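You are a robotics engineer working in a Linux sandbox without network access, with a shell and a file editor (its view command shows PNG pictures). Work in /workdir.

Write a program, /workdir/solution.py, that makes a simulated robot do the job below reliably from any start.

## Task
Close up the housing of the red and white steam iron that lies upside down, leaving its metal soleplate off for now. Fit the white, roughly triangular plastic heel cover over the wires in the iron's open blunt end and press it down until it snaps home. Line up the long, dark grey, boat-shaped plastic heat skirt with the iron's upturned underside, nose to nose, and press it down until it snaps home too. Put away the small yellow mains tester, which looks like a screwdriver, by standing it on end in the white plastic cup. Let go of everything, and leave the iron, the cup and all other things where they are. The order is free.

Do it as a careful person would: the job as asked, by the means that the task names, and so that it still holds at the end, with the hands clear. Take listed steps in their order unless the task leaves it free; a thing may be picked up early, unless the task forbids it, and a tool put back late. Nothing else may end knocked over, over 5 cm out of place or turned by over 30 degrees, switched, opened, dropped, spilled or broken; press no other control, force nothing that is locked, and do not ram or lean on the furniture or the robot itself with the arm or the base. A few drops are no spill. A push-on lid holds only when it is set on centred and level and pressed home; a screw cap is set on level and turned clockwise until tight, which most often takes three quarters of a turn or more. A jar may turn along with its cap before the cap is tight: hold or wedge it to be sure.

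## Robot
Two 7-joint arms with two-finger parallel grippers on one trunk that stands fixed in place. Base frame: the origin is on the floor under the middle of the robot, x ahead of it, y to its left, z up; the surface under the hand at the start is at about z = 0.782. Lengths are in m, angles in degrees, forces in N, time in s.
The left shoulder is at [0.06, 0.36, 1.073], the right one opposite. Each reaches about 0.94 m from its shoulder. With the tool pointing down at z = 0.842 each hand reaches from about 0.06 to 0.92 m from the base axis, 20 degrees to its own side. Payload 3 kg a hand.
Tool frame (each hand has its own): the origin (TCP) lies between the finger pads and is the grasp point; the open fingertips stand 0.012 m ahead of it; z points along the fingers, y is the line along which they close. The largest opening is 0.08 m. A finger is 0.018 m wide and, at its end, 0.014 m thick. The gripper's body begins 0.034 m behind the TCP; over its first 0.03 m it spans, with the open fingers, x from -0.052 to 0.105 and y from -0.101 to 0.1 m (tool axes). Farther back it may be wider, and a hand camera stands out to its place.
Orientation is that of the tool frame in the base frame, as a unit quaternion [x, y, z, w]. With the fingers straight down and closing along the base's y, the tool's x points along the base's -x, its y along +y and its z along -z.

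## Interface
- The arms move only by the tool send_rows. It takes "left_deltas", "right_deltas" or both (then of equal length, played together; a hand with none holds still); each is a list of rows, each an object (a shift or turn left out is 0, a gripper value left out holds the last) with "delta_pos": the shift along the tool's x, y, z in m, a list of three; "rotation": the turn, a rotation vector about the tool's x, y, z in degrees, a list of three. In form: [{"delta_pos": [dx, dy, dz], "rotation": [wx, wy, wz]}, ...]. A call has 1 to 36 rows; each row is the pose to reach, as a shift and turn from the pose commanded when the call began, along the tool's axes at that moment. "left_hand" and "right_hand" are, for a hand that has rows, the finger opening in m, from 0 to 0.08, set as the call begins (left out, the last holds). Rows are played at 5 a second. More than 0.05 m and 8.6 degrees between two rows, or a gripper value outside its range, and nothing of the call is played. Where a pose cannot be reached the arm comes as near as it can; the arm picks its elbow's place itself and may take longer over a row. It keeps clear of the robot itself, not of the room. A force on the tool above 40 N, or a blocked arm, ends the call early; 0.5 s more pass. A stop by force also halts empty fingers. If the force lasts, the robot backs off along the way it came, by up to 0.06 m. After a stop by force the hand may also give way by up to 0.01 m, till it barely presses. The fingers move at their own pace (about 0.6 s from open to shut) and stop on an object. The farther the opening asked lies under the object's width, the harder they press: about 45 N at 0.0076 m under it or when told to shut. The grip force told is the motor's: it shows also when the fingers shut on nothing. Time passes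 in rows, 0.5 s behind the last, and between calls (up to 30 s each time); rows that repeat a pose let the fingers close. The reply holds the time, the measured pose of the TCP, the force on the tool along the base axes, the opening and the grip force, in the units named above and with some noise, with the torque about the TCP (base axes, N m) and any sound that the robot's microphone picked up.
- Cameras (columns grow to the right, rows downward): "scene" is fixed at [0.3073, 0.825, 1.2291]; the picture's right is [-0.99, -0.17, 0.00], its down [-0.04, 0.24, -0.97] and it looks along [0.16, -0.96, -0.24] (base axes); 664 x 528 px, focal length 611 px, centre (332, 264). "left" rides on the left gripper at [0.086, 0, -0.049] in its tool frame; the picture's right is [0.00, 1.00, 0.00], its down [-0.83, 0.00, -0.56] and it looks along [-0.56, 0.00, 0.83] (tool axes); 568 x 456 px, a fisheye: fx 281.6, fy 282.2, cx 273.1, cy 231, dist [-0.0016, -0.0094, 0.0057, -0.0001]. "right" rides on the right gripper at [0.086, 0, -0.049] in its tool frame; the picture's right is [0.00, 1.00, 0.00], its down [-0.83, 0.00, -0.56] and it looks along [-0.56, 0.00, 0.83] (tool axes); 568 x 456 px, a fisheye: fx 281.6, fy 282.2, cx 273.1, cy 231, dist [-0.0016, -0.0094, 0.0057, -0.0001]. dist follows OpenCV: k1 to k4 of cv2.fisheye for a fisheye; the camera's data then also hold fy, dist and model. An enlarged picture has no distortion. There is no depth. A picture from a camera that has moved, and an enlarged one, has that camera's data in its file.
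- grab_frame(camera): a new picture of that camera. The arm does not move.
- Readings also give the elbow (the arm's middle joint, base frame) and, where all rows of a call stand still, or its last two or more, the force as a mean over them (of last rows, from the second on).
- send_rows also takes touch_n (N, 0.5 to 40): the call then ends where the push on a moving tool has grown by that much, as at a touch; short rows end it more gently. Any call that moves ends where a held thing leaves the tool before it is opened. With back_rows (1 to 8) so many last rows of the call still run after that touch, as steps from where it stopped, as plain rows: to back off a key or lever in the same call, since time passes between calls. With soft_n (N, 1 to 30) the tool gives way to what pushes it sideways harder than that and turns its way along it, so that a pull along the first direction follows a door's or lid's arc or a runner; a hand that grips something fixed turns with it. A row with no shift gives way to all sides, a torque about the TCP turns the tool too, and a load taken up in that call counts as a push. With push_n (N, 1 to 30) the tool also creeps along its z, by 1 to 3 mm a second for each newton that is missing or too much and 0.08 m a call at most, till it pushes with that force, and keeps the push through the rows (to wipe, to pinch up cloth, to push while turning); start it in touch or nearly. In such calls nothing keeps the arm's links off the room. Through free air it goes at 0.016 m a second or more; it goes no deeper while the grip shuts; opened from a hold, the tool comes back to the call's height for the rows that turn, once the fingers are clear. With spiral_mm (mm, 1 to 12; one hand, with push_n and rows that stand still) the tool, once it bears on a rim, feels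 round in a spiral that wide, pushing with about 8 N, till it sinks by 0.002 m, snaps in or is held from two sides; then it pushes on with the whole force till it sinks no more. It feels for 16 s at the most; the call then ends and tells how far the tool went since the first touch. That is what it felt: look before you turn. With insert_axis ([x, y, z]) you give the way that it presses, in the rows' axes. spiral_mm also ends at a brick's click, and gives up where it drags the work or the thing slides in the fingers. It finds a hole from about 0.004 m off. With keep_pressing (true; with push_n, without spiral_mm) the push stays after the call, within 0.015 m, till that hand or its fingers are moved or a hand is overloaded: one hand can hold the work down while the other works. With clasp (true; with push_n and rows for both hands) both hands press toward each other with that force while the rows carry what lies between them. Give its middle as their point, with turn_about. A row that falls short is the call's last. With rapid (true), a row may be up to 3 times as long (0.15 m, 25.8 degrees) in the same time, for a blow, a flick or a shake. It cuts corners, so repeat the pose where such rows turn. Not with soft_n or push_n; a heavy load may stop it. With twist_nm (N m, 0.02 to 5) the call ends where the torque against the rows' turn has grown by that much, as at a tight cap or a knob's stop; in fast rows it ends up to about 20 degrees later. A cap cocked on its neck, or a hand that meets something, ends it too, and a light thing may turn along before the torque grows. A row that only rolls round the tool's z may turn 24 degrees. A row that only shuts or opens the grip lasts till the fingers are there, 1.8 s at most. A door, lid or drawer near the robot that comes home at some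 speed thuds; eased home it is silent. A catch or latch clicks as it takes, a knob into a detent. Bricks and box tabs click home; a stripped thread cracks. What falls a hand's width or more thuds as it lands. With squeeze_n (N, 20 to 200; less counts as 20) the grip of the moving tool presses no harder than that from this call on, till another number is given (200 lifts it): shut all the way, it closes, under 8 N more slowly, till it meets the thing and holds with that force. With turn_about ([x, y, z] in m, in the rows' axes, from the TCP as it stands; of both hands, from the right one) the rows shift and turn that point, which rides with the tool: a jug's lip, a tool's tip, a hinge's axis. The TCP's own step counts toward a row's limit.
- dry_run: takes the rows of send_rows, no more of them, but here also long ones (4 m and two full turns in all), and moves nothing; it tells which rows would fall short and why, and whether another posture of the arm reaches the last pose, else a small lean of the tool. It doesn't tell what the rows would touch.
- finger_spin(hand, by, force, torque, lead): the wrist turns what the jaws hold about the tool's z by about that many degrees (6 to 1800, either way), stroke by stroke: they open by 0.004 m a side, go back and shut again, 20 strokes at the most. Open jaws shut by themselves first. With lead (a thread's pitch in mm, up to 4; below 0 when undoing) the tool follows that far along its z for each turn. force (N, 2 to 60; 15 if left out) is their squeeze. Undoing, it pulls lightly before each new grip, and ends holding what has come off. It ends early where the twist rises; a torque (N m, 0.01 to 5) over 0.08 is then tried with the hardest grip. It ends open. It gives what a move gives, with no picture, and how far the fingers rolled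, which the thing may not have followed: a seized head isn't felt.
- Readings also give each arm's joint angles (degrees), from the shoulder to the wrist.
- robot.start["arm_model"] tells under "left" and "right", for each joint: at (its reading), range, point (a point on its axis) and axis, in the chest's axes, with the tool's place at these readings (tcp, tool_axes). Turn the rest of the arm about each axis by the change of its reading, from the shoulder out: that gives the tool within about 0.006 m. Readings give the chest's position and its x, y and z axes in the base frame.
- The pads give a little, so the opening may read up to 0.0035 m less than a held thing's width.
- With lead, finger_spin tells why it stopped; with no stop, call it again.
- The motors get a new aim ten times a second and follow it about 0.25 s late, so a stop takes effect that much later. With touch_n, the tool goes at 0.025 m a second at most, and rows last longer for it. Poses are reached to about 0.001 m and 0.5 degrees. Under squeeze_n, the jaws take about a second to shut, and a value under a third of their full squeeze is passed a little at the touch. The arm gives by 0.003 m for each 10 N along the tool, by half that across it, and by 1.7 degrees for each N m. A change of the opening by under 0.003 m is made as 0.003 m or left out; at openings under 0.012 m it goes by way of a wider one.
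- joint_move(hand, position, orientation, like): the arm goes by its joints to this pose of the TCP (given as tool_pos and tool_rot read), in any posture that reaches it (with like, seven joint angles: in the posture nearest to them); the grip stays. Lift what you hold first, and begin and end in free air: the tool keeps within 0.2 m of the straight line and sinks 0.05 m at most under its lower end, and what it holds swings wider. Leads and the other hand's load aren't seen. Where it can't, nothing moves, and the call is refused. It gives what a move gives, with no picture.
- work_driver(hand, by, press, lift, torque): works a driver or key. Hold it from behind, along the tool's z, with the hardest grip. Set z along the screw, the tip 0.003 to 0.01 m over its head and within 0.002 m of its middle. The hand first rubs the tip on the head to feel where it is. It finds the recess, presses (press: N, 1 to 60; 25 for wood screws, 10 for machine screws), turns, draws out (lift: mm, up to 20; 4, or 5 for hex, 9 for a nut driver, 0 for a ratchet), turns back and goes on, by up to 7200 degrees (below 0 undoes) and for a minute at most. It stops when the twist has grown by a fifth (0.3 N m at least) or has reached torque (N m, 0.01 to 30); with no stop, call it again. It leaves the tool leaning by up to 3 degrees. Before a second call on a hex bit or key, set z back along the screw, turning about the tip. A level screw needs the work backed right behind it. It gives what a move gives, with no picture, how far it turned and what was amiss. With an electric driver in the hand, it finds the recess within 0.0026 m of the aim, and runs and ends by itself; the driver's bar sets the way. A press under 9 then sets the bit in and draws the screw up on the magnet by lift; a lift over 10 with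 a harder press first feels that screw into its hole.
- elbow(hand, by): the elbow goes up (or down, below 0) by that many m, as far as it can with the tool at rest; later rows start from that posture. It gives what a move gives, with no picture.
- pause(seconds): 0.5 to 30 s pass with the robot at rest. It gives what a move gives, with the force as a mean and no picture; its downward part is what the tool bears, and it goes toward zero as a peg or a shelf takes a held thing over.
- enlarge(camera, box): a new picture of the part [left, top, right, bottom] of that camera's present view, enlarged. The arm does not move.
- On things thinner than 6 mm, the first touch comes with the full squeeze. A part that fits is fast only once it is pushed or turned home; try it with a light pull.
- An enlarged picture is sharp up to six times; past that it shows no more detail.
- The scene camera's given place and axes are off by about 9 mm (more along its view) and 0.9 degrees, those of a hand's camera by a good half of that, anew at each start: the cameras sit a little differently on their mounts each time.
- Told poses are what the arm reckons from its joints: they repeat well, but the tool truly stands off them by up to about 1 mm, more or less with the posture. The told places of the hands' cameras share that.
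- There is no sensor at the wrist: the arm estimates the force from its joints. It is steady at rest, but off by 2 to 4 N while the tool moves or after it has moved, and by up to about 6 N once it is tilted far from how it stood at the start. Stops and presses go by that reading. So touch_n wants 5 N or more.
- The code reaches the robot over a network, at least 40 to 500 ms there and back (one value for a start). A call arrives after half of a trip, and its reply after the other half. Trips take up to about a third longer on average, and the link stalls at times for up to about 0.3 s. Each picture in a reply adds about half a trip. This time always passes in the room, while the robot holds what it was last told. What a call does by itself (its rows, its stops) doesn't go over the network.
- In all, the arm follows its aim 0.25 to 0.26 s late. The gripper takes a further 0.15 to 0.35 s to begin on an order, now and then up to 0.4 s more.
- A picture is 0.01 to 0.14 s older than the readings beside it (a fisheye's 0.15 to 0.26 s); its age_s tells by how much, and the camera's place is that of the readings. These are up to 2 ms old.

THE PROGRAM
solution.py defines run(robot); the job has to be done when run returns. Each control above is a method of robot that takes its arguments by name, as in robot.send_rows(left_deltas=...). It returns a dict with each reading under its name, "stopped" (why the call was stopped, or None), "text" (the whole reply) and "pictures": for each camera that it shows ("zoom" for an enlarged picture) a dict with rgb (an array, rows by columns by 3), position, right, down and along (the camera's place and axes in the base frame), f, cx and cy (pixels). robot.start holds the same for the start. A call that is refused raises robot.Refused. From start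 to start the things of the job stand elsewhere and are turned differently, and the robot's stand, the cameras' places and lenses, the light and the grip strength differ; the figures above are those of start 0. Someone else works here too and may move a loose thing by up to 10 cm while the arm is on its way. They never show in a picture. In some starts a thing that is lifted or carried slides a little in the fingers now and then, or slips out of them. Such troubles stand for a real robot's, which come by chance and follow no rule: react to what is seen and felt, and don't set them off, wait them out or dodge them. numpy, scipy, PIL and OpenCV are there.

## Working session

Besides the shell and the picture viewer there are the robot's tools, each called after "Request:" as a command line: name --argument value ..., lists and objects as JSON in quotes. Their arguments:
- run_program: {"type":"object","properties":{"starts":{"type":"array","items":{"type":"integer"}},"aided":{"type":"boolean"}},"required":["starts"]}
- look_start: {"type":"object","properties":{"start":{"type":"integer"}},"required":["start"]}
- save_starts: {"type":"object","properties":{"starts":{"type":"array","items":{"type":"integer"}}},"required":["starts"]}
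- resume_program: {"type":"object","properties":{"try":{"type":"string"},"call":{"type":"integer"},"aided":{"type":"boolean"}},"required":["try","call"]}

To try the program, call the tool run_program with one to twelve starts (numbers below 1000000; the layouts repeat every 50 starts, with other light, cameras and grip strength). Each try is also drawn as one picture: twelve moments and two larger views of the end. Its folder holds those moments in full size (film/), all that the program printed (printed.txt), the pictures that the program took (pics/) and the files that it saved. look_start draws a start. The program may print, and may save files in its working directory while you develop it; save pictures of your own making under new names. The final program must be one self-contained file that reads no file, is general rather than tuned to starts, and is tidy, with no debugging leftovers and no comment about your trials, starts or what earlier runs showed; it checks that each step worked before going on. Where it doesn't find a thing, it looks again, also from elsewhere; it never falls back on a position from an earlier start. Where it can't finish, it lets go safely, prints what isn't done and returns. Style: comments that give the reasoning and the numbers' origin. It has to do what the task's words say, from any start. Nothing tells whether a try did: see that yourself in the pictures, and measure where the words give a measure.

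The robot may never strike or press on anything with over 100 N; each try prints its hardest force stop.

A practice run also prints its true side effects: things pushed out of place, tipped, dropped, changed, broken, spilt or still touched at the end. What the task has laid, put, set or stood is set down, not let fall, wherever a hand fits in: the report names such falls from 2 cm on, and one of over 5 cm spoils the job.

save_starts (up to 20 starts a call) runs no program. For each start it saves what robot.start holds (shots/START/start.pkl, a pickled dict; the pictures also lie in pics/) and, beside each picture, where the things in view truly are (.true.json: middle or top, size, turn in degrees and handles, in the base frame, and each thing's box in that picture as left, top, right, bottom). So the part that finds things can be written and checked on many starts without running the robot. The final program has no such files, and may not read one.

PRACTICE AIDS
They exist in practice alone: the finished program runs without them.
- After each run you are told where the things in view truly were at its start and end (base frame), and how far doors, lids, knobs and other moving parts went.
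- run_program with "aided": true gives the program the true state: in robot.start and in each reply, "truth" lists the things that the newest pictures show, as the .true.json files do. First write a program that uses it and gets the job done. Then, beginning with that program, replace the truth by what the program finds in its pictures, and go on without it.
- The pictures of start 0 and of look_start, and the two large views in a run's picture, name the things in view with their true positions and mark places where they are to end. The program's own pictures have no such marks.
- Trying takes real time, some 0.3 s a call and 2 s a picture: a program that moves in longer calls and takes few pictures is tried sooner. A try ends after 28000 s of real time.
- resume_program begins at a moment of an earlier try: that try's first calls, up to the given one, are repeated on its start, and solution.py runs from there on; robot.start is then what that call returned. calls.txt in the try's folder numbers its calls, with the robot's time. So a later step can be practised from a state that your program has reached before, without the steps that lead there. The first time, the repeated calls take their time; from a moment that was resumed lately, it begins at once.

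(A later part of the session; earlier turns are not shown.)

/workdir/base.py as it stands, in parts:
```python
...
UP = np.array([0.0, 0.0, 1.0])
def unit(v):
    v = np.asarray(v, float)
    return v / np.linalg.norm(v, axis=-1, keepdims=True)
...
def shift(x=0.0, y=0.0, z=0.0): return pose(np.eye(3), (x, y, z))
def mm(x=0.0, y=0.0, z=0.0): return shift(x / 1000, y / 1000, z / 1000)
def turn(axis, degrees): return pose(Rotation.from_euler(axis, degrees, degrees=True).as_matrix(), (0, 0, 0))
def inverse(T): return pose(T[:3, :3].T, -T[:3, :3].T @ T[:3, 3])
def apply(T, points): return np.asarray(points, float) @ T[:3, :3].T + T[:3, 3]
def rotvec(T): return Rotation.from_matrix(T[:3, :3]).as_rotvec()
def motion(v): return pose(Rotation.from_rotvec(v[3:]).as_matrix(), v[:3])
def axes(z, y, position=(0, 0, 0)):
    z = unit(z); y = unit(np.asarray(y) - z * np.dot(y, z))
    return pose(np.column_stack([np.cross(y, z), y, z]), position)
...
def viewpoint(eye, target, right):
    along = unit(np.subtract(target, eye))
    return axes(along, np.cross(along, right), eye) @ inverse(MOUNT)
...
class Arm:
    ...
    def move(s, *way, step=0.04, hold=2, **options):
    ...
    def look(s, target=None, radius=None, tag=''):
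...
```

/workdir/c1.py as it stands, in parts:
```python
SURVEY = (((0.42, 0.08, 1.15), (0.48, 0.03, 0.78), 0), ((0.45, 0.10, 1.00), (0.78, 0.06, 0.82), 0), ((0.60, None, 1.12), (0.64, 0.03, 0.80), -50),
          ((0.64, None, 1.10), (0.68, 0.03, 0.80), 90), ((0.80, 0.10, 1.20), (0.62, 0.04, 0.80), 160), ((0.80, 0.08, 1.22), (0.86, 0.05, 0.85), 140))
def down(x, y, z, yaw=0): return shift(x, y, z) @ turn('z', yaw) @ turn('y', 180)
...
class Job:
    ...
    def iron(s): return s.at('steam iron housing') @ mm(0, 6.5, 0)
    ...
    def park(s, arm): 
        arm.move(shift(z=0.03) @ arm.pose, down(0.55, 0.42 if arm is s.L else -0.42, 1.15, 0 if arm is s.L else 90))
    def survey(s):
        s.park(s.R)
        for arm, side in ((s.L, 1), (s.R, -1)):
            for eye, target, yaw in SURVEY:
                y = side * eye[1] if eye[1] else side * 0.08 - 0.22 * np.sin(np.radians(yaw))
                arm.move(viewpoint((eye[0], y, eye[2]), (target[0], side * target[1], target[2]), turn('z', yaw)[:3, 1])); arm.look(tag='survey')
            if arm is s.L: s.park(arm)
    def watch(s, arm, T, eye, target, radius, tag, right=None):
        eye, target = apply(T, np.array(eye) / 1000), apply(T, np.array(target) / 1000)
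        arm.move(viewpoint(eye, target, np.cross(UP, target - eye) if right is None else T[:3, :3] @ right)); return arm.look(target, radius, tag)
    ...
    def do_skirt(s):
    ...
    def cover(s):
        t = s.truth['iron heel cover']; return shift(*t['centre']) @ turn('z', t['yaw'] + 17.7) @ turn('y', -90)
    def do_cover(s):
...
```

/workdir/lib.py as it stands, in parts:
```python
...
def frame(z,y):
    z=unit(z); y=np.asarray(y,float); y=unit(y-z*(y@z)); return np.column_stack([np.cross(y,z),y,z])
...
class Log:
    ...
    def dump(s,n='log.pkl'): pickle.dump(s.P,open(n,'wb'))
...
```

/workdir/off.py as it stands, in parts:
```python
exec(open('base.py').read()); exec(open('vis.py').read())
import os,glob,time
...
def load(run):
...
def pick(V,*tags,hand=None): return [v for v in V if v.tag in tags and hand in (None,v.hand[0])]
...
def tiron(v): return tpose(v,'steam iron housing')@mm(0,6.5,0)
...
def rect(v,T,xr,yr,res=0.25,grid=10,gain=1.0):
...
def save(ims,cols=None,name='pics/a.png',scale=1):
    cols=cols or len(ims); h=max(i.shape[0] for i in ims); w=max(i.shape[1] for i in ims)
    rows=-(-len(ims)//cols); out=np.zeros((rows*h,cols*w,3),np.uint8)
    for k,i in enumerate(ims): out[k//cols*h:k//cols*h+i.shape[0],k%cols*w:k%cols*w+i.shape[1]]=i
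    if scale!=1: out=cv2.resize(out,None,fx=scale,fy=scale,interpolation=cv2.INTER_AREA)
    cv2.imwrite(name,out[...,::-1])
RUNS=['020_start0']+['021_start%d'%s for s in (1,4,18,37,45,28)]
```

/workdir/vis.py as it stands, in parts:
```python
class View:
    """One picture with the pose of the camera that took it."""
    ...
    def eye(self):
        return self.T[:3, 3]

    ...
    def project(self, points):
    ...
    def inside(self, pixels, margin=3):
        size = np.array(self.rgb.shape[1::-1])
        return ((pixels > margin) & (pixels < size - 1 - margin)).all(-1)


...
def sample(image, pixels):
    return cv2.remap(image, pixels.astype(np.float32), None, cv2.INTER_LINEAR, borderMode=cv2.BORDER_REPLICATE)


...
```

View /workdir/pics/a.png

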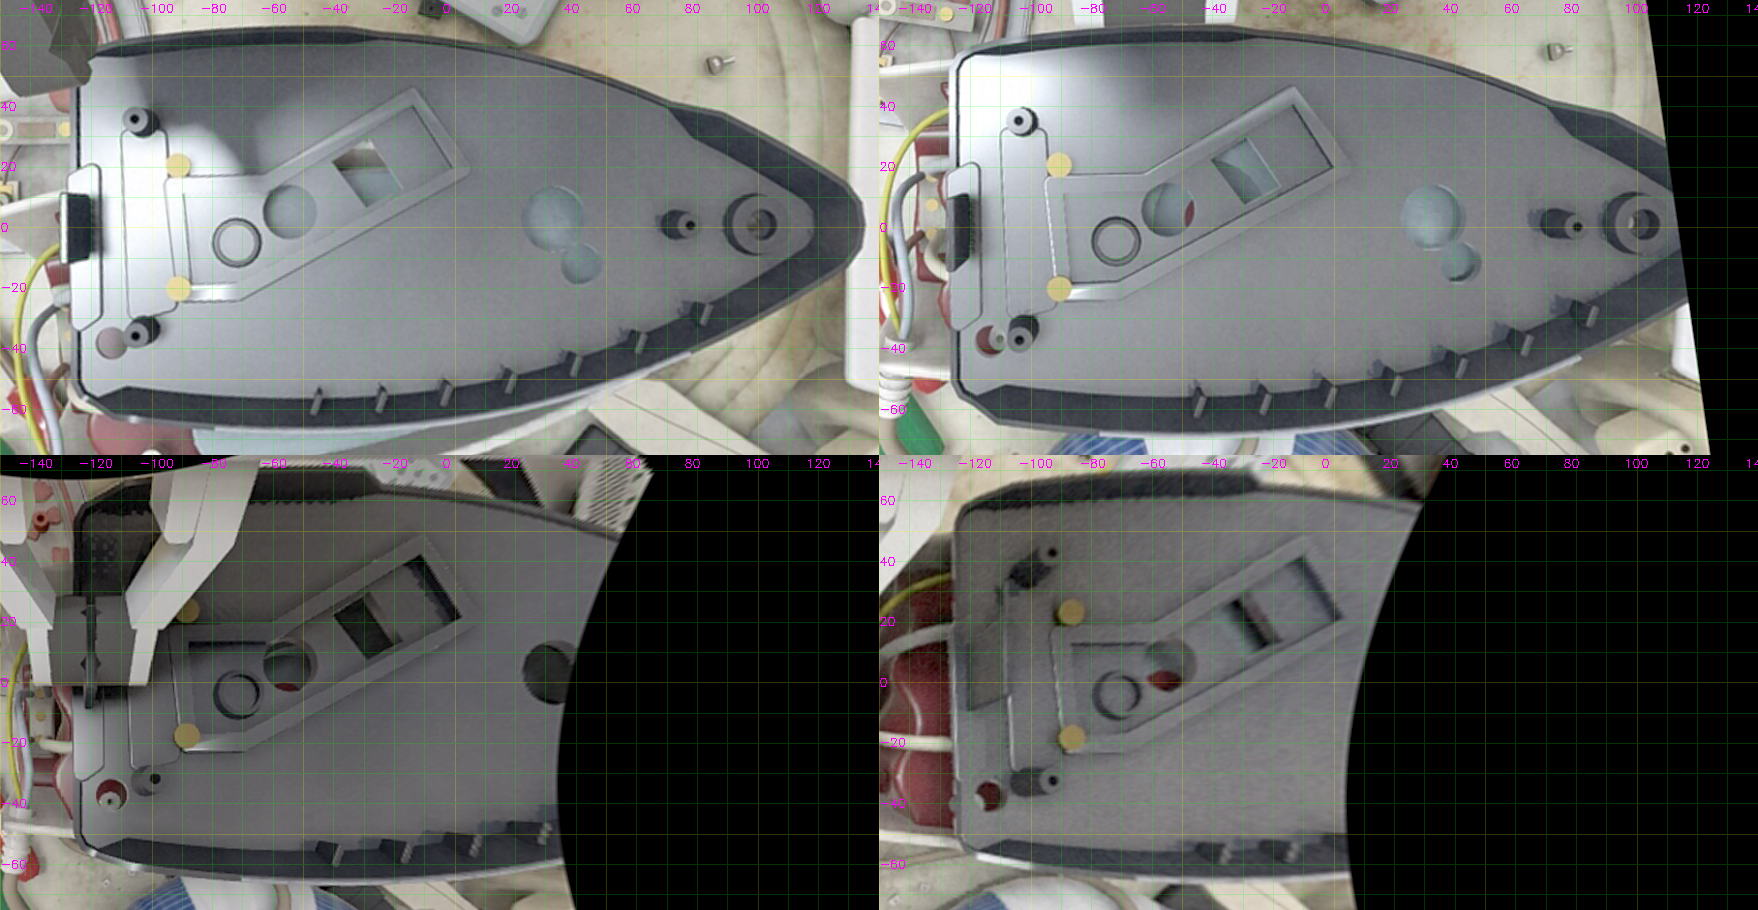

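```bash
cd /workdir && cat > fit.py <<'EOF'
from scipy.interpolate import make_interp_spline
BRIGHTER, REDDER, YELLOWER = np.eye(3)
ANY = np.zeros(3)
POINT, TANGENT, FACING, STEP, RADIUS = slice(0, 3), slice(3, 6), slice(6, 9), slice(9, 12), 12


def edge(corners, step=ANY, facing=UP, smooth=False, spacing=3.0):
    corners = np.array(corners, float)
    along = np.r_[0, np.cumsum(np.linalg.norm(np.diff(corners, axis=0), axis=1))]
    line = make_interp_spline(along, corners / 1000, k=3 if smooth else 1)
    n = max(2, round(along[-1] / spacing))
    at = (np.arange(n) + 0.5) * along[-1] / n
    return np.column_stack([line(at), unit(line(at, 1)), np.tile(np.r_[unit(facing), step, 0.0], (n, 1))])


def circle(x, y, z, radius, step=ANY, spacing=2.0):
    a = np.linspace(0, 2 * np.pi, 13)
    return edge(np.column_stack([x + radius * np.cos(a), y + radius * np.sin(a), z + 0 * a]), step, UP, True, spacing)


def placed(T, shape):
    shape = shape.copy()
    shape[:, POINT] = apply(T, shape[:, POINT])
    for part in (TANGENT, FACING):
        shape[:, part] = shape[:, part] @ T[:3, :3].T
    return shape


def mirrored(shape):
    return np.vstack([shape, shape * np.r_[1, -1, 1, -1, 1, -1, 1, -1, 1, 1, 1, 1, 1]])


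def channels(rgb):
    r, g, b = np.log(cv2.GaussianBlur(rgb.astype(np.float32), (0, 0), 0.7) + 12).transpose(2, 0, 1)
    return np.dstack([(r + g + b) / 3, r - g, (r + g) / 2 - b])


def probe(view, shape, reach):
    """Where the picture's edges lie beside the shape's."""
    if not hasattr(view, 'channels'): view.channels = channels(view.rgb)
    sight = shape[:, POINT] - view.eye
    across = np.cross(shape[:, TANGENT], unit(sight))
    seen = (np.sum(shape[:, FACING] * unit(sight), 1) <= -0.15 * np.linalg.norm(shape[:, FACING], axis=1)) & (np.linalg.norm(across, axis=1) > 0.3)
    across = unit(across)
    points = shape[:, POINT] + across * shape[:, RADIUS, None]
    seen &= view.inside(view.project(points), 6)
    if seen.sum() < 3:
        return None
    shape, points, across = shape[seen], points[seen], across[seen]
    pixel = np.linalg.norm(sight[seen], axis=1) / view.focal[0]
    width = np.maximum(reach / pixel, 1.2)
    n = int(4 * width.max()) + 3
    offsets = np.arange(-n, n + 1) * 0.5
    lines = points[:, None] + (across * pixel[:, None])[:, None] * offsets[:, None]
    profile = sum(sample(view.channels, view.project(lines + k * (shape[:, TANGENT] * pixel[:, None])[:, None])) for k in (-1.5, 0, 1.5)) / 3
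    slope = (profile[:, 3:-1] - profile[:, 1:-3] + (profile[:, 4:] - profile[:, :-4]) / 2) / 2
    offsets = offsets[2:-2]
    signed = np.einsum('ijk,ik->ij', slope, shape[:, STEP])
    response = np.where(shape[:, STEP].any(1)[:, None], signed, np.linalg.norm(slope, axis=2))
    a, b, c = response[:, :-2], response[:, 1:-1], response[:, 2:]
    strength = np.where((b >= a) & (b > c) & (b > 0), b ** 2 / (b ** 2 + 0.03 ** 2) * (1 + b) , 0)
    best = np.argmax(strength * np.exp(-0.5 * (offsets[1:-1] / width[:, None]) ** 2), 1)
    a, b, c, strength = (m[np.arange(len(best)), best] for m in (a, b, c, strength))
    found = (offsets[1:-1][best] + 0.25 * np.clip((a - c) / np.minimum(a - 2 * b + c, -1e-9), -1, 1)) * pixel
    return dict(seen=seen, points=points, across=across, found=found, strength=np.minimum(strength, 1), pixel=pixel)


def refine(bodies, reaches=(0.004, 0.003, 0.002, 0.0012, 0.0007, 0.0005), wobble=0.0004):
    """bodies: (shape, pose, views, slack); slack = six sigmas in the body's frame."""
    views = list({id(v): v for b in bodies for v in b[2]}.values())
    poses = [b[1] for b in bodies]
    sigma = np.concatenate([b[3] for b in bodies] + [np.full(3 * len(views), wobble)])
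    total, first = np.zeros(len(sigma)), 6 * len(bodies)
    for reach in reaches:
        rows, found, noise, strength, owner = [], [], [], [], []
        for k, (shape, _, own, _) in enumerate(bodies):
            for v in own:
                i = first + 3 * views.index(v)
                T = shift(*total[i:i + 3]) @ poses[k]
                hit = probe(v, placed(T, shape), reach)
                if hit is None: continue
                J = np.zeros((len(hit['found']), len(sigma)))
                local = hit['across'] @ T[:3, :3]
                J[:, 6 * k:6 * k + 6] = np.c_[local, np.cross(apply(inverse(T), hit['points']), local)]
                J[:, i:i + 3] = hit['across']
                rows.append(J); found.append(hit['found']); noise.append(np.hypot(0.0003, 0.5 * hit['pixel'])); strength.append(hit['strength']); owner.append(np.full(len(J), k))
        if not rows: return poses, np.zeros(len(bodies))
        J, found, noise, strength, owner = np.vstack(rows), *map(np.concatenate, (found, noise, strength, owner))
        step = np.zeros(len(sigma))
        for _ in range(5):
            weight = strength / noise ** 2 / (1 + ((found - J @ step) / np.maximum(noise, reach / 2)) ** 2) ** 2
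            H = J.T @ (J * weight[:, None]) / 4 + np.diag(sigma ** -2.0)
            step = np.linalg.solve(H, J.T @ (weight * found) / 4 - total / sigma ** 2)
        total += step
        poses = [T @ motion(step[6 * k:6 * k + 6]) for k, T in enumerate(poses)]
    agree = strength * np.exp(-0.5 * ((found - J @ step) / noise) ** 2)
    refine.sd = np.sqrt(np.diag(np.linalg.inv(H)))
    return poses, np.array([agree[owner == k].sum() / max(20, np.sum(owner == k)) for k in range(len(bodies))])
RESTING = np.array([0.02, 0.02, 0.001, 0.002, 0.002, 0.2])
LOOSE = np.array([0.02, 0.02, 0.02, 0.1, 0.1, 0.2])
EOF
sed -i "s/exec(open('vis.py').read())$/exec(open('vis.py').read()); exec(open('fit.py').read())/" off.py
cat >> off.py <<'EOF'
def draw(v,shape,T,gain=1.4,size=None,crop=True,reach=0.0007):
    S=placed(T,shape); h=probe(v,S,reach); im=np.clip(255*(v.rgb/255.)**(1/gain),0,255).astype(np.uint8)
    if h is None: return cv2.resize(im,(size or 500,size or 500))
    uv=v.project(h['points']); lo=np.maximum(uv.min(0)-12,0).astype(int); hi=np.minimum(uv.max(0)+12,im.shape[1::-1]).astype(int)
    if not crop: lo=np.zeros(2,int); hi=np.array(im.shape[1::-1])
    k=(size or 800)/max(hi-lo); im=cv2.resize(im[lo[1]:hi[1],lo[0]:hi[0]],None,fx=k,fy=k,interpolation=cv2.INTER_CUBIC)
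    ok=h['strength']*np.exp(-0.5*(h['found']/np.hypot(0.0003,0.5*h['pixel']))**2)
    for p,o in zip((uv-lo+0.5)*k-0.5,ok): cv2.circle(im,tuple((p*4).round().astype(int).tolist()),5,(0,255,0) if o>0.4 else (255,0,255),-1,cv2.LINE_AA,2)
    return im
def old():
    Z,F,Z6=pickle.load(open('m1.pkl','rb')); out=[]
    for p in Z+Z6:
        v=View(p,np.eye(4),'right'); v.T=v.told=axes(p['along'],p['down'],p['position']); out.append(v)
    return out
EOF
cat > s3.py <<'EOF'
exec(open('off.py').read())
V=load(RUNS[0]); a=pick(V,'lifted',hand='l')[0]; b=pick(V,'near',hand='l')[0]; O=old()
side=lambda v,y:tiron(v)@mm(y=y)@turn('z',180)@turn('x',90)
I=shift(.901,-.066,.867)@turn('z',66)@mm(0,6.5,0)
c=pick(V,'lifted',hand='r')[0]
save([rect(a,side(a,45),(-160,160),(-70,100),res=0.36,gain=1.6),rect(b,side(b,45),(-140,180),(-70,100),res=0.36,gain=1.6),rect(c,tiron(c)@mm(z=55),(-160,160),(-90,80),res=0.36,gain=1.6),rect(O[11],I@mm(x=-141)@turn('z',-90)@turn('x',90),(-160,160),(-80,90),res=0.36,gain=1.3)],2)
print(apply(inverse(I),a.eye),apply(inverse(I),b.eye),apply(inverse(I),c.eye),apply(inverse(I),O[11].eye))
EOF
python s3.py
```

```text
[0.1  0.29 0.09] [-0.11  0.36  0.06] [-0.11  0.    0.19] [-0.33  0.02  0.2 ]
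```

View /workdir/pics/a.png

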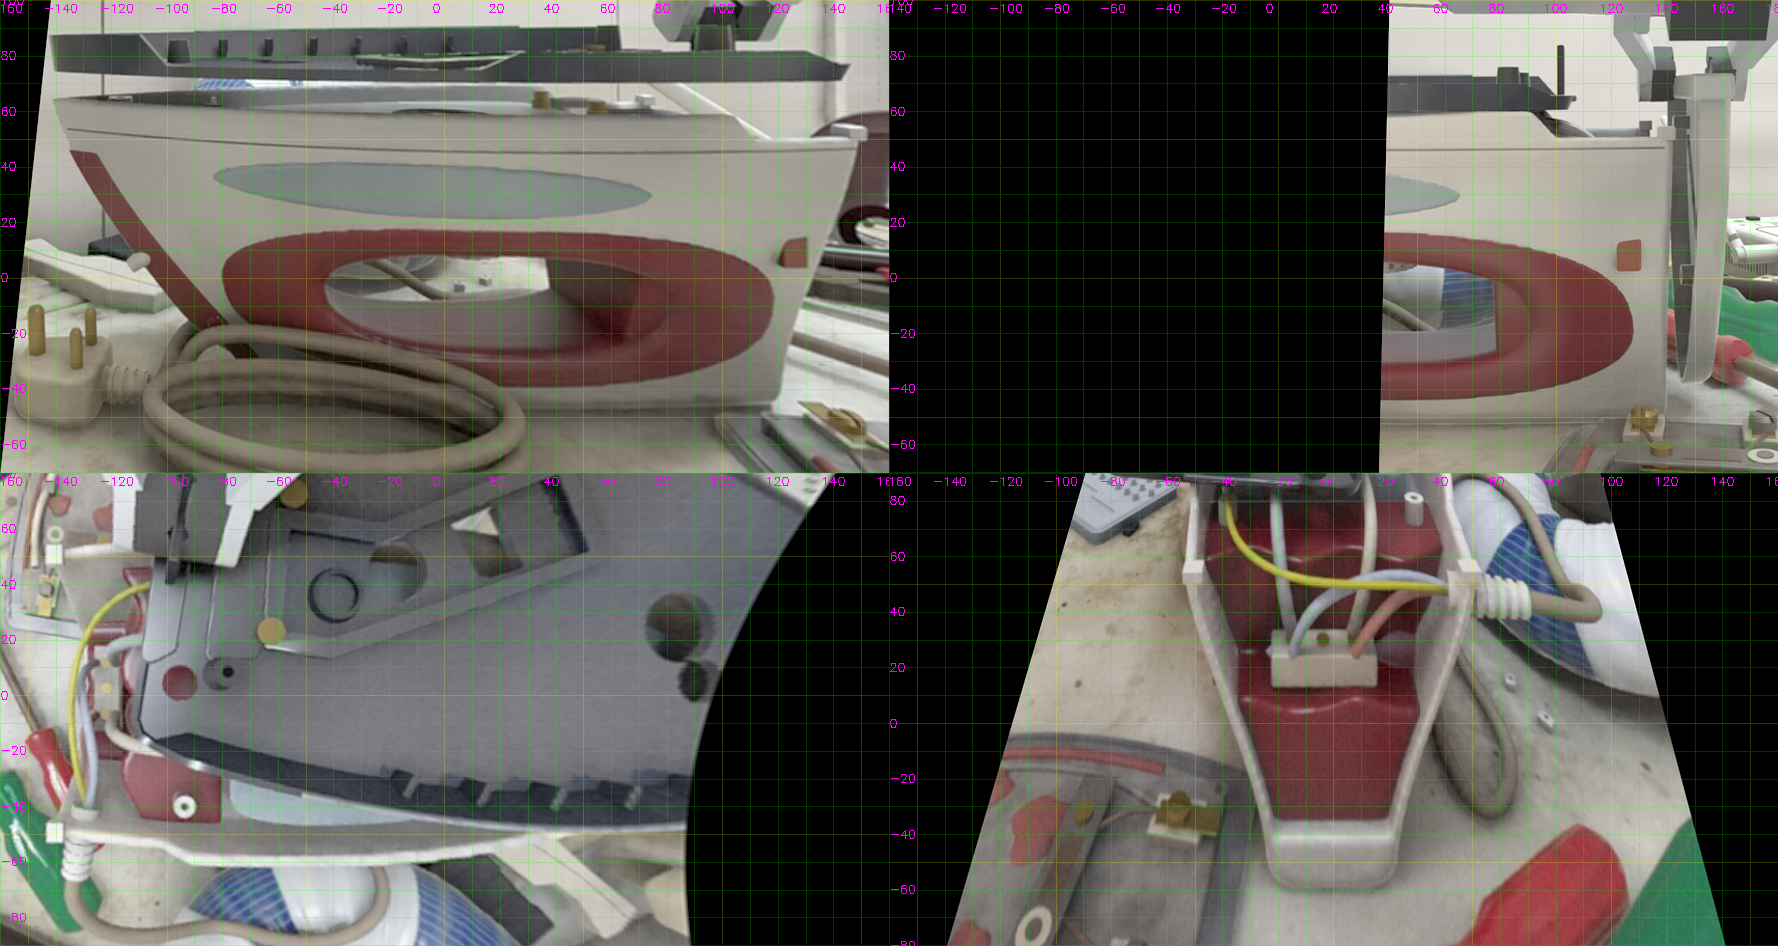

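```bash
cd /workdir && cat > mb.py <<'EOF'
exec(open('off.py').read())
class E:
    def __init__(s,name,kind,par,sd=2.0,mirror=False,**kw): s.name,s.kind,s.par,s.kw,s.mirror,s.sd=name,kind,np.array(par,float),kw,mirror,sd; s.p0=s.par.copy()
    def build(s,par=None):
        par=s.par if par is None else par
        if s.kind=='circle': S=circle(*par,**s.kw)
        elif s.kind=='loop': S=edge(np.vstack([par,par[:1]]),**s.kw)
        else: S=edge(par,**s.kw)
        return mirrored(S) if s.mirror else S
def build(M): return np.vstack([e.build() for e in M])
def adjust(M,obs,reach,verbose=False):
    for e in M:
        S=e.build(); n=e.par.size; D=np.zeros((len(S),3,n))
        for k in range(n):
            for h in (0.001,-0.001):
                p=e.par.copy(); p.flat[k]+=h; S2=e.build(p)
                if len(S2)==len(S): D[:,:,k]=(S2[:,:3]-S[:,:3])/h; break
        J=[];f=[];w=[];nz=[]
        for v,T in obs:
            h=probe(v,placed(T,S),reach)
            if h is None: continue
            J.append(np.einsum('ij,ijk->ik',h['across']@T[:3,:3],D[h['seen']])); f.append(h['found']); w.append(h['strength']); nz.append(np.hypot(0.0003,0.5*h['pixel']))
        if not J: continue
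        J=np.vstack(J); f,w,nz=map(np.concatenate,(f,w,nz)); st=np.zeros(n); P=np.ones(n)/np.broadcast_to(e.sd,e.par.shape).ravel()**2
        for _ in range(6):
            W=w/nz**2/(1+((f-J@st)/np.maximum(nz,reach/2))**2)**2/6
            st=np.linalg.solve(J.T@(J*W[:,None])+np.diag(P),J.T@(W*f)-P*(e.par-e.p0).ravel())
        e.par=e.par+st.reshape(e.par.shape); e.q=np.mean(w*np.exp(-0.5*((f-J@st)/nz)**2))
def report(M):
    for e in M: print(e.name,'%.2f'%e.q,np.round(e.par,1).tolist())
def back(eye,pts,surf):
    "pts: 3D points on a proxy plane; slide them along the ray from eye to surf(p)=0"
    out=[]
    for p in np.array(pts,float):
        t=np.linspace(0.6,1.5,900); L=np.array(eye)+t[:,None]*(p-eye); out.append(L[np.argmin(np.abs([surf(q) for q in L]))])
    return np.array(out)
EOF
cat > mh.py <<'EOF'
exec(open('mb.py').read())
A=[load(r) for r in RUNS]; O=old(); I0=shift(.901,-.066,.867)@turn('z',66)@mm(0,6.5,0)
def wall(p):
    plan=np.interp(p[0]+(60-p[2])*0.45*(p[0]>0),[-141,-60,0,40,80,110,143],[.88,1,1,.9,.68,.45,.05]); return p[1]-plan*np.interp(p[2],[-60,-40,17,45,61],[23,26,42,56,59])
side=lambda L:back((100,290,90),[(-x,45,z) for x,z in L],wall)
F=(0,1,0)
M=[E('oval','open',side([(25,-39),(60,-38),(90,-33),(110,-26),(121,-18),(124,-9),(120,2),(105,10),(80,14),(30,17),(-30,17.5),(-62,14.5),(-76,7),(-79,-2),(-74,-12)]),4,step=REDDER,facing=F,smooth=True),
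 E('window low','open',side([(-82,36),(-68,30.5),(-30,25),(20,22),(60,24.5),(77,29)]),4,step=-YELLOWER,facing=F,smooth=True),
 E('window up','open',side([(77,31.5),(60,36.5),(20,40),(-30,42),(-68,40.5),(-82,37.5)]),4,step=-YELLOWER,facing=F,smooth=True),
 E('stripe','open',side([(-80,-15),(-95,1),(-110,20),(-125,44)]),5,step=REDDER,facing=(0.4,1,0),smooth=True),
 E('post','circle',(-93,-41,51,4),2,step=-REDDER),
 E('posthole','circle',(-93,-41,51,1.4),2,step=-BRIGHTER,spacing=1.2),
 E('rim','open',[(-88,-54.5,61),(-50,-57.5,61),(-10,-57.5,61),(40,-51,61)],2,smooth=True,facing=(0,-0.3,1)),
 E('rear rim','open',[(-124,-51.5,51),(-103,-54.5,51)],2,facing=(0,-0.3,1)),
 E('panel','open',[(-140,34,4),(-140,21,-37),(-140,-21,-37),(-140,-34,4)],3,step=REDDER,facing=(-1,0,0)),
 E('lug','loop',[(-143.5,-53,56),(-137.5,-53,56),(-137.5,-46.5,56),(-143.5,-46.5,56)],1,step=BRIGHTER,spacing=2),
 ]
G=[]
for V in A:
    G.append([[v for v in V if v.tag in('survey','iron','pregrip','lifted')],tiron(V[12])])
    g=pick(V,'behind','near')
    if g: G.append([g,tiron(g[0])])
G.append([O[:7],I0]); G.append([O[11:],I0])
for it,reach in enumerate((0.005,0.004,0.003,0.002,0.0015,0.001,0.001,0.0007,0.0007)):
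    adjust(M,[(v,T) for g,T in G for v in g],reach)
    if it>=2:
        S=build(M)
        for g in G: (g[1],),q=refine([(S,g[1],g[0],RESTING)],reaches=(reach,reach))
    if it==4:
        for e in M: e.p0=e.par.copy()
report(M); S=build(M)
for g,T in G[:-2]:
    D=inverse(tiron(g[-1]))@T; print(D[:3,3]*1000,np.degrees(rotvec(D)))
pickle.dump([(e.name,e.par) for e in M],open('mh.pkl','wb'))
V=A[0]; T=G[0][1]
save([draw(pick(V,'lifted',hand='l')[0],S,T),draw(pick(V,'lifted',hand='r')[0],S,T,size=600),draw(V[9],S,T,size=500),draw(O[11],S,G[-1][1],size=500)],2)
EOF
time python mh.py
```

```text
oval 0.42 [[-35.4, 24.7, -49.0], [-73.0, 25.5, -47.4], [-105.5, 26.1, -41.4], [-128.3, 31.9, -20.1], [-124.2, 35.4, -2.9], [-137.7, 20.6, -16.2], [-129.5, 31.8, -15.4], [-124.4, 37.5, -7.0], [-87.5, 47.6, 12.9], [-29.1, 50.1, 18.8], [29.0, 41.5, 17.0], [60.7, 27.4, 9.5], [74.7, 16.3, -1.4], [76.8, 11.3, -10.1], [69.8, 9.7, -26.4]]
window low 0.16 [[81.2, 29.6, 31.6], [66.0, 33.1, 29.6], [30.1, 38.1, 21.1], [-23.1, 50.6, 19.4], [-59.8, 54.3, 28.7], [-73.5, 45.4, 30.2]]
window up 0.17 [[-73.5, 48.8, 30.4], [-56.5, 58.3, 38.0], [-15.5, 57.9, 43.0], [31.9, 52.4, 44.1], [69.3, 40.3, 41.1], [81.3, 29.1, 36.5]]
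stripe 0.42 [[76.0, 9.8, -28.8], [92.5, 8.6, -10.8], [109.6, 8.1, 10.4], [127.6, 7.7, 37.4]]
post 0.37 [-94.0, -41.2, 51.1, 4.6]
posthole 0.41 [-94.0, -41.0, 52.0, 1.0]
rim 0.52 [[-86.6, -53.0, 65.3], [-49.9, -56.7, 58.7], [-10.1, -56.6, 61.4], [38.4, -47.6, 59.4]]
rear rim 0.83 [[-123.9, -51.0, 50.8], [-102.9, -53.2, 50.8]]
panel 0.51 [[-142.8, 32.3, 4.2], [-136.8, 20.7, -40.6], [-137.1, -19.3, -40.1], [-136.9, -33.2, 4.3]]
lug 0.61 [[-144.2, -52.7, 56.2], [-138.1, -52.7, 56.4], [-137.8, -46.0, 55.5], [-143.8, -45.3, 56.2]]
[ 0.51 -0.4  -1.44] [ 0.28  0.55 -0.31]
[ 0.21  0.89 -1.3 ] [0.08 0.1  0.43]
[ 0.25 -1.41 -1.26] [ 0.25  0.3  -0.31]
[ 0.56 -1.01 -0.67] [ 0.41  0.   -0.06]
[ 0.17 -0.81 -2.2 ] [ 0.29  0.48 -0.44]
[ 1.38  0.66 -0.84] [ 0.02  0.16 -0.06]
[1.   1.74 0.15] [ 0.08 -0.03  0.25]
[ 1.03 -0.26 -0.19] [-0.25  0.3  -0.27]
[1.16 0.36 0.08] [-0.18  0.06 -0.  ]
[ 1.12 -1.32 -0.91] [-0.3   0.13 -0.27]
[-0.75 -1.11 -1.5 ] [ 0.02  0.37 -0.37]
[-0.71 -1.85 -1.65] [ 0.35  0.33 -0.75]
real	0m9.206s
user	0m14.152s
sys	0m0.735s
```

View /workdir/pics/a.png

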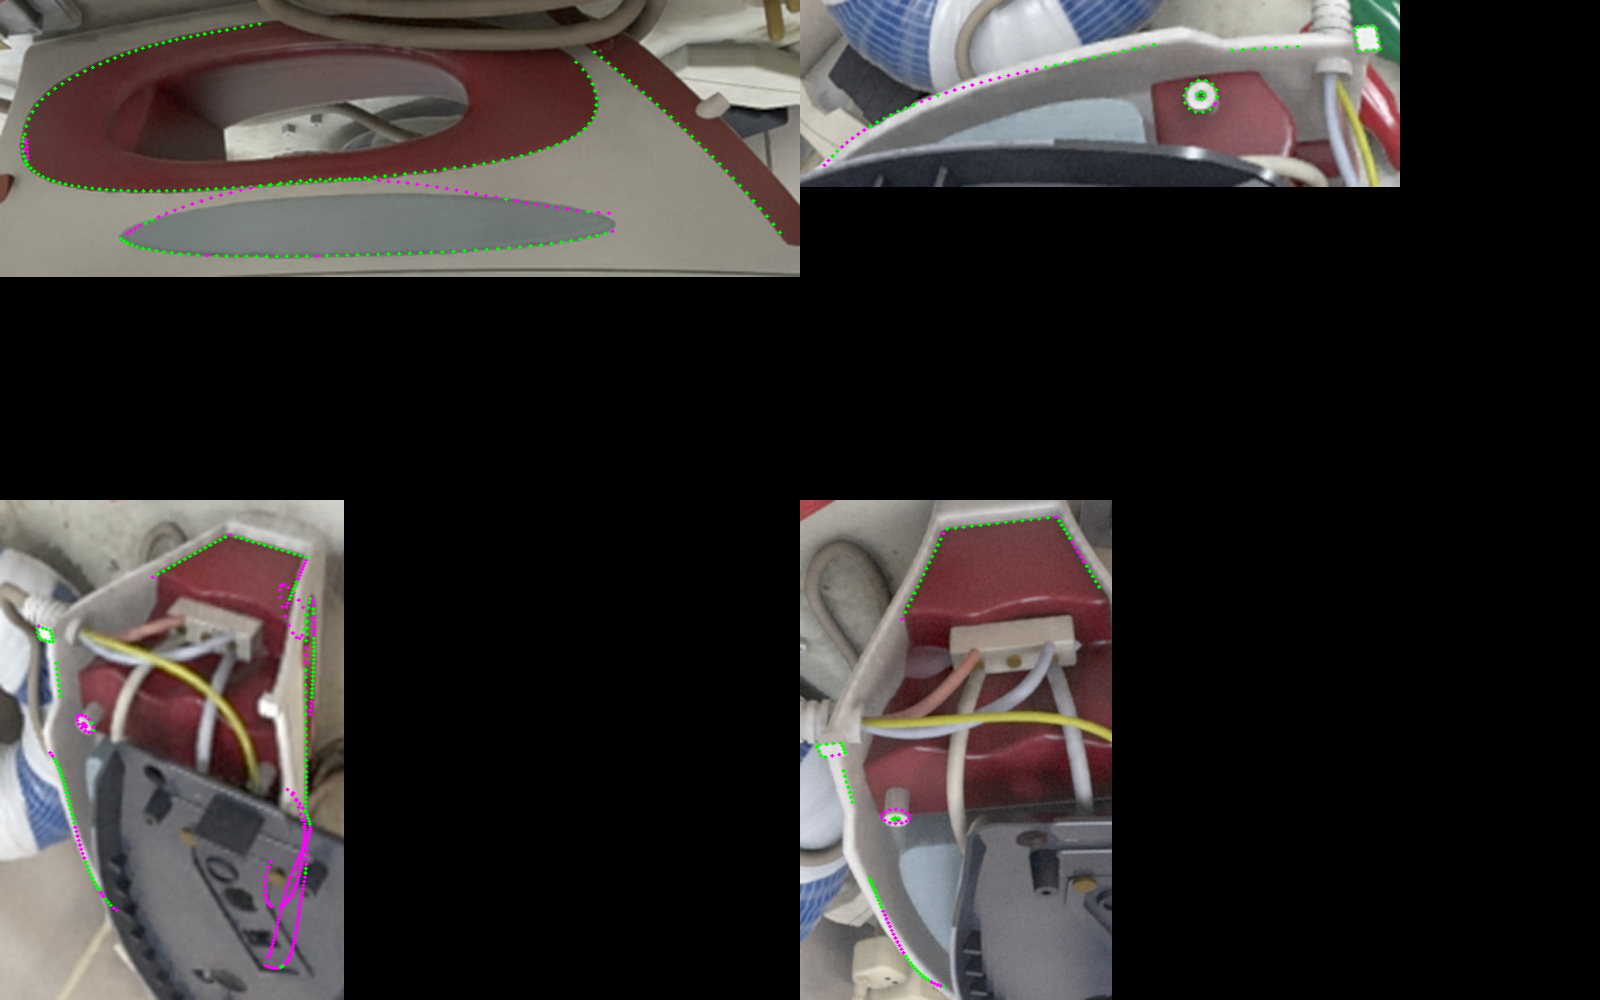

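```bash
cd /workdir && python - <<'EOF'
s=open('mb.py').read()
s=s.replace("""        for _ in range(6):
            W=""","""        P=np.diag(P)
        if e.kind=='open' and (e.kw.get('smooth') or len(e.par)==2):
            t=unit(np.gradient(e.par,axis=0))
            for i in range(len(t)): P[3*i:3*i+3,3*i:3*i+3]+=np.outer(t[i],t[i])/0.3**2
        for _ in range(6):
            W=""").replace("+np.diag(P),J.T@(W*f)-P*(e.par-e.p0).ravel())","+P,J.T@(W*f)-P@(e.par-e.p0).ravel())")
open('mb.py','w').write(s)
s=open('mh.py').read()
i=s.index("F=(0,1,0)"); j=s.index("G=[]")
s=s[:i]+"""F=(0,1,-0.6); WIN=np.array([-0.7,-0.2,-0.7])
M=[E('oval','open',[(-35,24.7,-49),(-73,25.5,-47.4),(-105,26,-41),(-124,27,-31),(-131,31,-18),(-122,38,-4),(-87.5,47.6,13),(-29,50,19),(29,41.5,17),(61,27,9.5),(75,16,-1.4),(77,11,-13),(70,10,-26)],3,step=REDDER,facing=F,smooth=True),
 E('window low','open',[(80,29,32),(62,36,28),(25,47,25),(-20,53,23),(-55,53,25),(-72,52,29)],3,step=WIN,facing=F,smooth=True),
 E('window up','open',[(-72,53,32),(-55,56,37),(-15.5,57,41.5),(32,50,42.5),(65,38,39.5),(80,29,35.5)],3,step=WIN,facing=F,smooth=True),
 E('stripe','open',[(84,9,-20),(127.6,7.7,37.4)],3,step=REDDER,facing=(0.4,1,-0.6)),
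 E('post','circle',(-94,-41,51,4.2),1,step=BRIGHTER),
 E('posthole','circle',(-94,-41,51,1.2),1,step=-BRIGHTER,spacing=1.2),
 E('rim','open',[(-85,-54,61),(-50,-57,61),(-10,-56.5,61),(40,-49.5,61)][::-1],1.5,step=BRIGHTER,smooth=True,facing=(0,0.5,1)),
 E('rear rim','open',[(-124,-51,51),(-103,-53.2,51)][::-1],1.5,step=BRIGHTER,facing=(0,0.5,1)),
 E('panel','open',[(-140,33,2),(-137,20,-40),(-137,-20,-40),(-140,-33,2)],2,step=REDDER,facing=(-1,0,-0.3)),
 E('lug','loop',[(-144,-52.7,56),(-138,-52.7,56),(-138,-46,56),(-144,-46,56)],0.5,step=BRIGHTER,spacing=2),
 ]
"""+s[j:]
s=s.replace("(0.005,0.004,0.003,0.002,0.0015,0.001,0.001,0.0007,0.0007)","(0.003,0.002,0.002,0.0015,0.0015,0.001,0.001,0.0007,0.0007)")
s=s.replace("draw(V[9],S,T,size=500),draw(O[11],S,G[-1][1],size=500)","draw(pick(V,'near',hand='l')[0],S,G[1][1],size=500),draw(V[8],S,T,size=500)")
open('mh.py','w').write(s)
s=open('fit.py').read()
s=s.replace("<= -0.15 * np.linalg.norm(shape[:, FACING], axis=1))","<= -0.25 * np.linalg.norm(shape[:, FACING], axis=1))")
open('fit.py','w').write(s)
EOF
time python mh.py
```

```text
oval 0.62 [[-35.0, 23.4, -50.1], [-73.2, 23.7, -48.9], [-105.6, 25.0, -42.5], [-124.7, 27.5, -31.7], [-128.1, 32.4, -18.9], [-122.1, 39.3, -4.5], [-87.7, 49.4, 13.0], [-28.9, 50.6, 18.7], [29.5, 43.4, 17.3], [62.3, 29.5, 9.3], [75.2, 17.0, -2.2], [76.9, 9.8, -12.6], [71.0, 9.1, -26.4]]
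window low 0.73 [[80.1, 28.8, 31.4], [61.8, 34.7, 27.2], [24.5, 43.7, 23.5], [-20.4, 49.2, 23.1], [-54.8, 52.4, 26.6], [-71.4, 52.4, 30.9]]
window up 0.53 [[-71.8, 53.5, 31.4], [-55.3, 58.3, 37.9], [-15.5, 58.4, 43.0], [32.3, 51.0, 43.7], [65.3, 38.5, 40.4], [80.8, 30.0, 36.3]]
stripe 0.50 [[86.0, 7.7, -21.5], [129.7, 6.7, 35.7]]
post 0.61 [-93.8, -41.1, 51.5, 4.2]
posthole 0.44 [-93.9, -40.9, 51.9, 1.0]
rim 0.49 [[39.0, -44.3, 60.8], [-10.4, -53.3, 60.1], [-50.0, -55.4, 59.9], [-85.0, -54.8, 60.1]]
rear rim 0.58 [[-103.0, -52.7, 51.4], [-124.0, -50.8, 50.5]]
panel 0.72 [[-139.1, 32.6, 2.2], [-136.2, 20.7, -41.2], [-136.0, -19.7, -41.1], [-136.5, -32.6, 2.2]]
lug 0.64 [[-144.0, -52.6, 56.0], [-137.9, -52.6, 56.0], [-137.6, -45.7, 55.4], [-143.7, -45.3, 55.9]]
[ 0.42 -0.07 -0.46] [ 0.15  0.25 -0.04]
[-0.02 -0.49 -0.99] [-0.24  0.27  0.01]
[ 0.23 -1.2  -0.33] [ 0.11  0.03 -0.15]
[ 0.21 -2.06 -0.71] [ 0.23  0.23 -0.37]
[ 0.13 -0.07 -0.89] [0.07 0.13 0.03]
[ 1.3   0.77 -0.03] [-0.01 -0.02  0.02]
[0.7  0.31 0.08] [-0.07  0.21 -0.2 ]
[0.81 0.25 0.64] [-0.04 -0.03  0.  ]
[ 0.67 -1.65 -0.  ] [-0.42  0.43 -0.82]
[ 1.   -0.65  0.27] [-0.11 -0.05  0.01]
[-0.86 -0.85 -0.64] [ 0.    0.15 -0.18]
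[-0.95 -1.45 -1.06] [-0.14  0.34 -0.35]
real	0m7.676s
user	0m11.072s
sys	0m0.576s
```

View /workdir/pics/a.png

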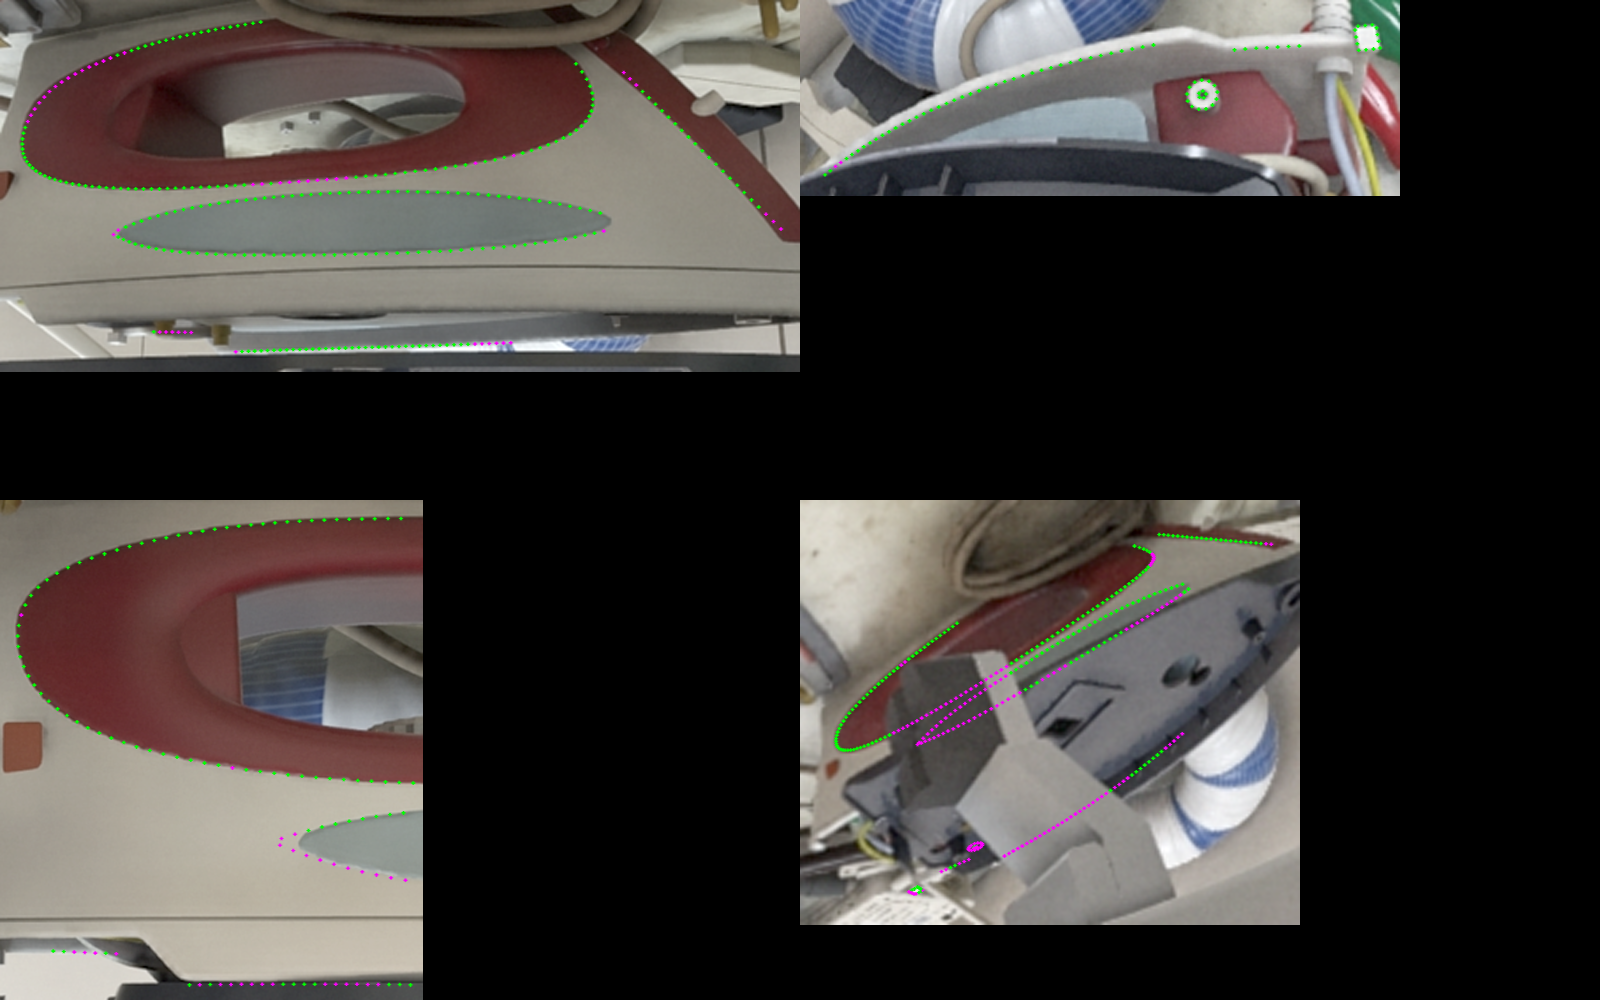

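```bash
cd /workdir && cat > c2.py <<'EOF'
def run(robot):
    np.set_printoptions(suppress=True); s = Job(robot); L, R = s.L, s.R
    s.survey(); I = s.iron()
    for eye, t in (((-60, 30, 250), (-60, 20, 60)), ((60, 60, 240), (60, 20, 60)), ((-40, 130, 220), (-40, 10, 60)), ((-110, -50, 220), (-70, 0, 60)), ((-230, 20, 200), (-80, 0, 50)), ((-290, 30, 120), (-130, 0, 20))):
        s.watch(R, I, eye, t, 0.11, 'loose', (-1, 0, 0))
    s.park(R)
    for eye in ((140, 230, 200), (130, 260, 110), (120, 290, 40), (0, 300, 30), (0, 270, 110), (0, 230, 200), (-130, 230, 200), (-150, 270, 110), (-150, 300, 40)):
        s.watch(L, I, eye, (eye[0] * 0.3, 30, 10), 0.13, 'loose')
    s.park(L); C = s.cover()
    for eye, yaw in (((0, 0, 0.22), 0), ((-0.13, 0, 0.16), 0), ((0, 0.13, 0.16), -50), ((0, -0.13, 0.16), 80), ((0.12, 0, 0.18), 140)):
        L.move(viewpoint(C[:3, 3] + eye, C[:3, 3], turn('z', yaw)[:3, 1])); L.look(C[:3, 3], 0.085, 'covermodel')
    L.move(down(0.6, 0.15, 1.1, 60)); s.park(L)
    T = s.at('yellow mains tester')[:3, 3]; K = s.at('plastic cup')[:3, 3]
    for X, tag in ((T, 'testermodel'), (K, 'cupmodel')):
        for eye, yaw in (((0, 0, 0.25), 0), ((0, -0.15, 0.2), 80), ((0.13, 0.0, 0.22), 140)):
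            R.move(viewpoint(X + eye, X, turn('z', yaw)[:3, 1])); R.look(X, 0.085, tag)
    s.do_skirt(); I = s.iron()
    for eye, t in (((-60, 30, 250), (-60, 20, 60)), ((60, 60, 240), (60, 20, 60)), ((-40, 130, 220), (-40, 10, 60)), ((-110, -50, 220), (-70, 0, 60)), ((-230, 20, 200), (-80, 0, 50)), ((-290, 30, 120), (-130, 0, 20))):
        s.watch(R, I, eye, t, 0.11, 'seated', (-1, 0, 0))
    s.park(R)
    for eye in ((140, 230, 200), (120, 290, 40), (0, 270, 110), (-130, 230, 200), (-150, 300, 40)):
        s.watch(L, I, eye, (eye[0] * 0.3, 30, 30), 0.13, 'seated')
    try:
        s.do_cover(); I = s.iron()
        for eye, t in (((-140, 10, 230), (-100, 0, 60)), ((-230, 20, 200), (-110, 0, 40)), ((-300, 30, 120), (-140, 0, 10)), ((-260, 110, 140), (-130, 0, 10))):
            s.watch(R, I, eye, t, 0.11, 'done', (-1, 0, 0))
    except Setback as e: print(e)
    pickle.dump(s.log, open('log.pkl', 'wb'))
EOF
sed -i 's/((0.80, 0.10, 1.20), (0.62, 0.04, 0.80), 160)/((0.78, 0.10, 1.20), (0.64, 0.04, 0.80), 140)/' c1.py; grep -n "SURVEY =" -A1 c1.py; cat base.py c1.py c2.py > solution.py
```

```text
1:SURVEY = (((0.42, 0.08, 1.15), (0.48, 0.03, 0.78), 0), ((0.45, 0.10, 1.00), (0.78, 0.06, 0.82), 0), ((0.60, None, 1.12), (0.64, 0.03, 0.80), -50),
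2-          ((0.64, None, 1.10), (0.68, 0.03, 0.80), 90), ((0.78, 0.10, 1.20), (0.64, 0.04, 0.80), 140), ((0.80, 0.08, 1.22), (0.86, 0.05, 0.85), 140))
```

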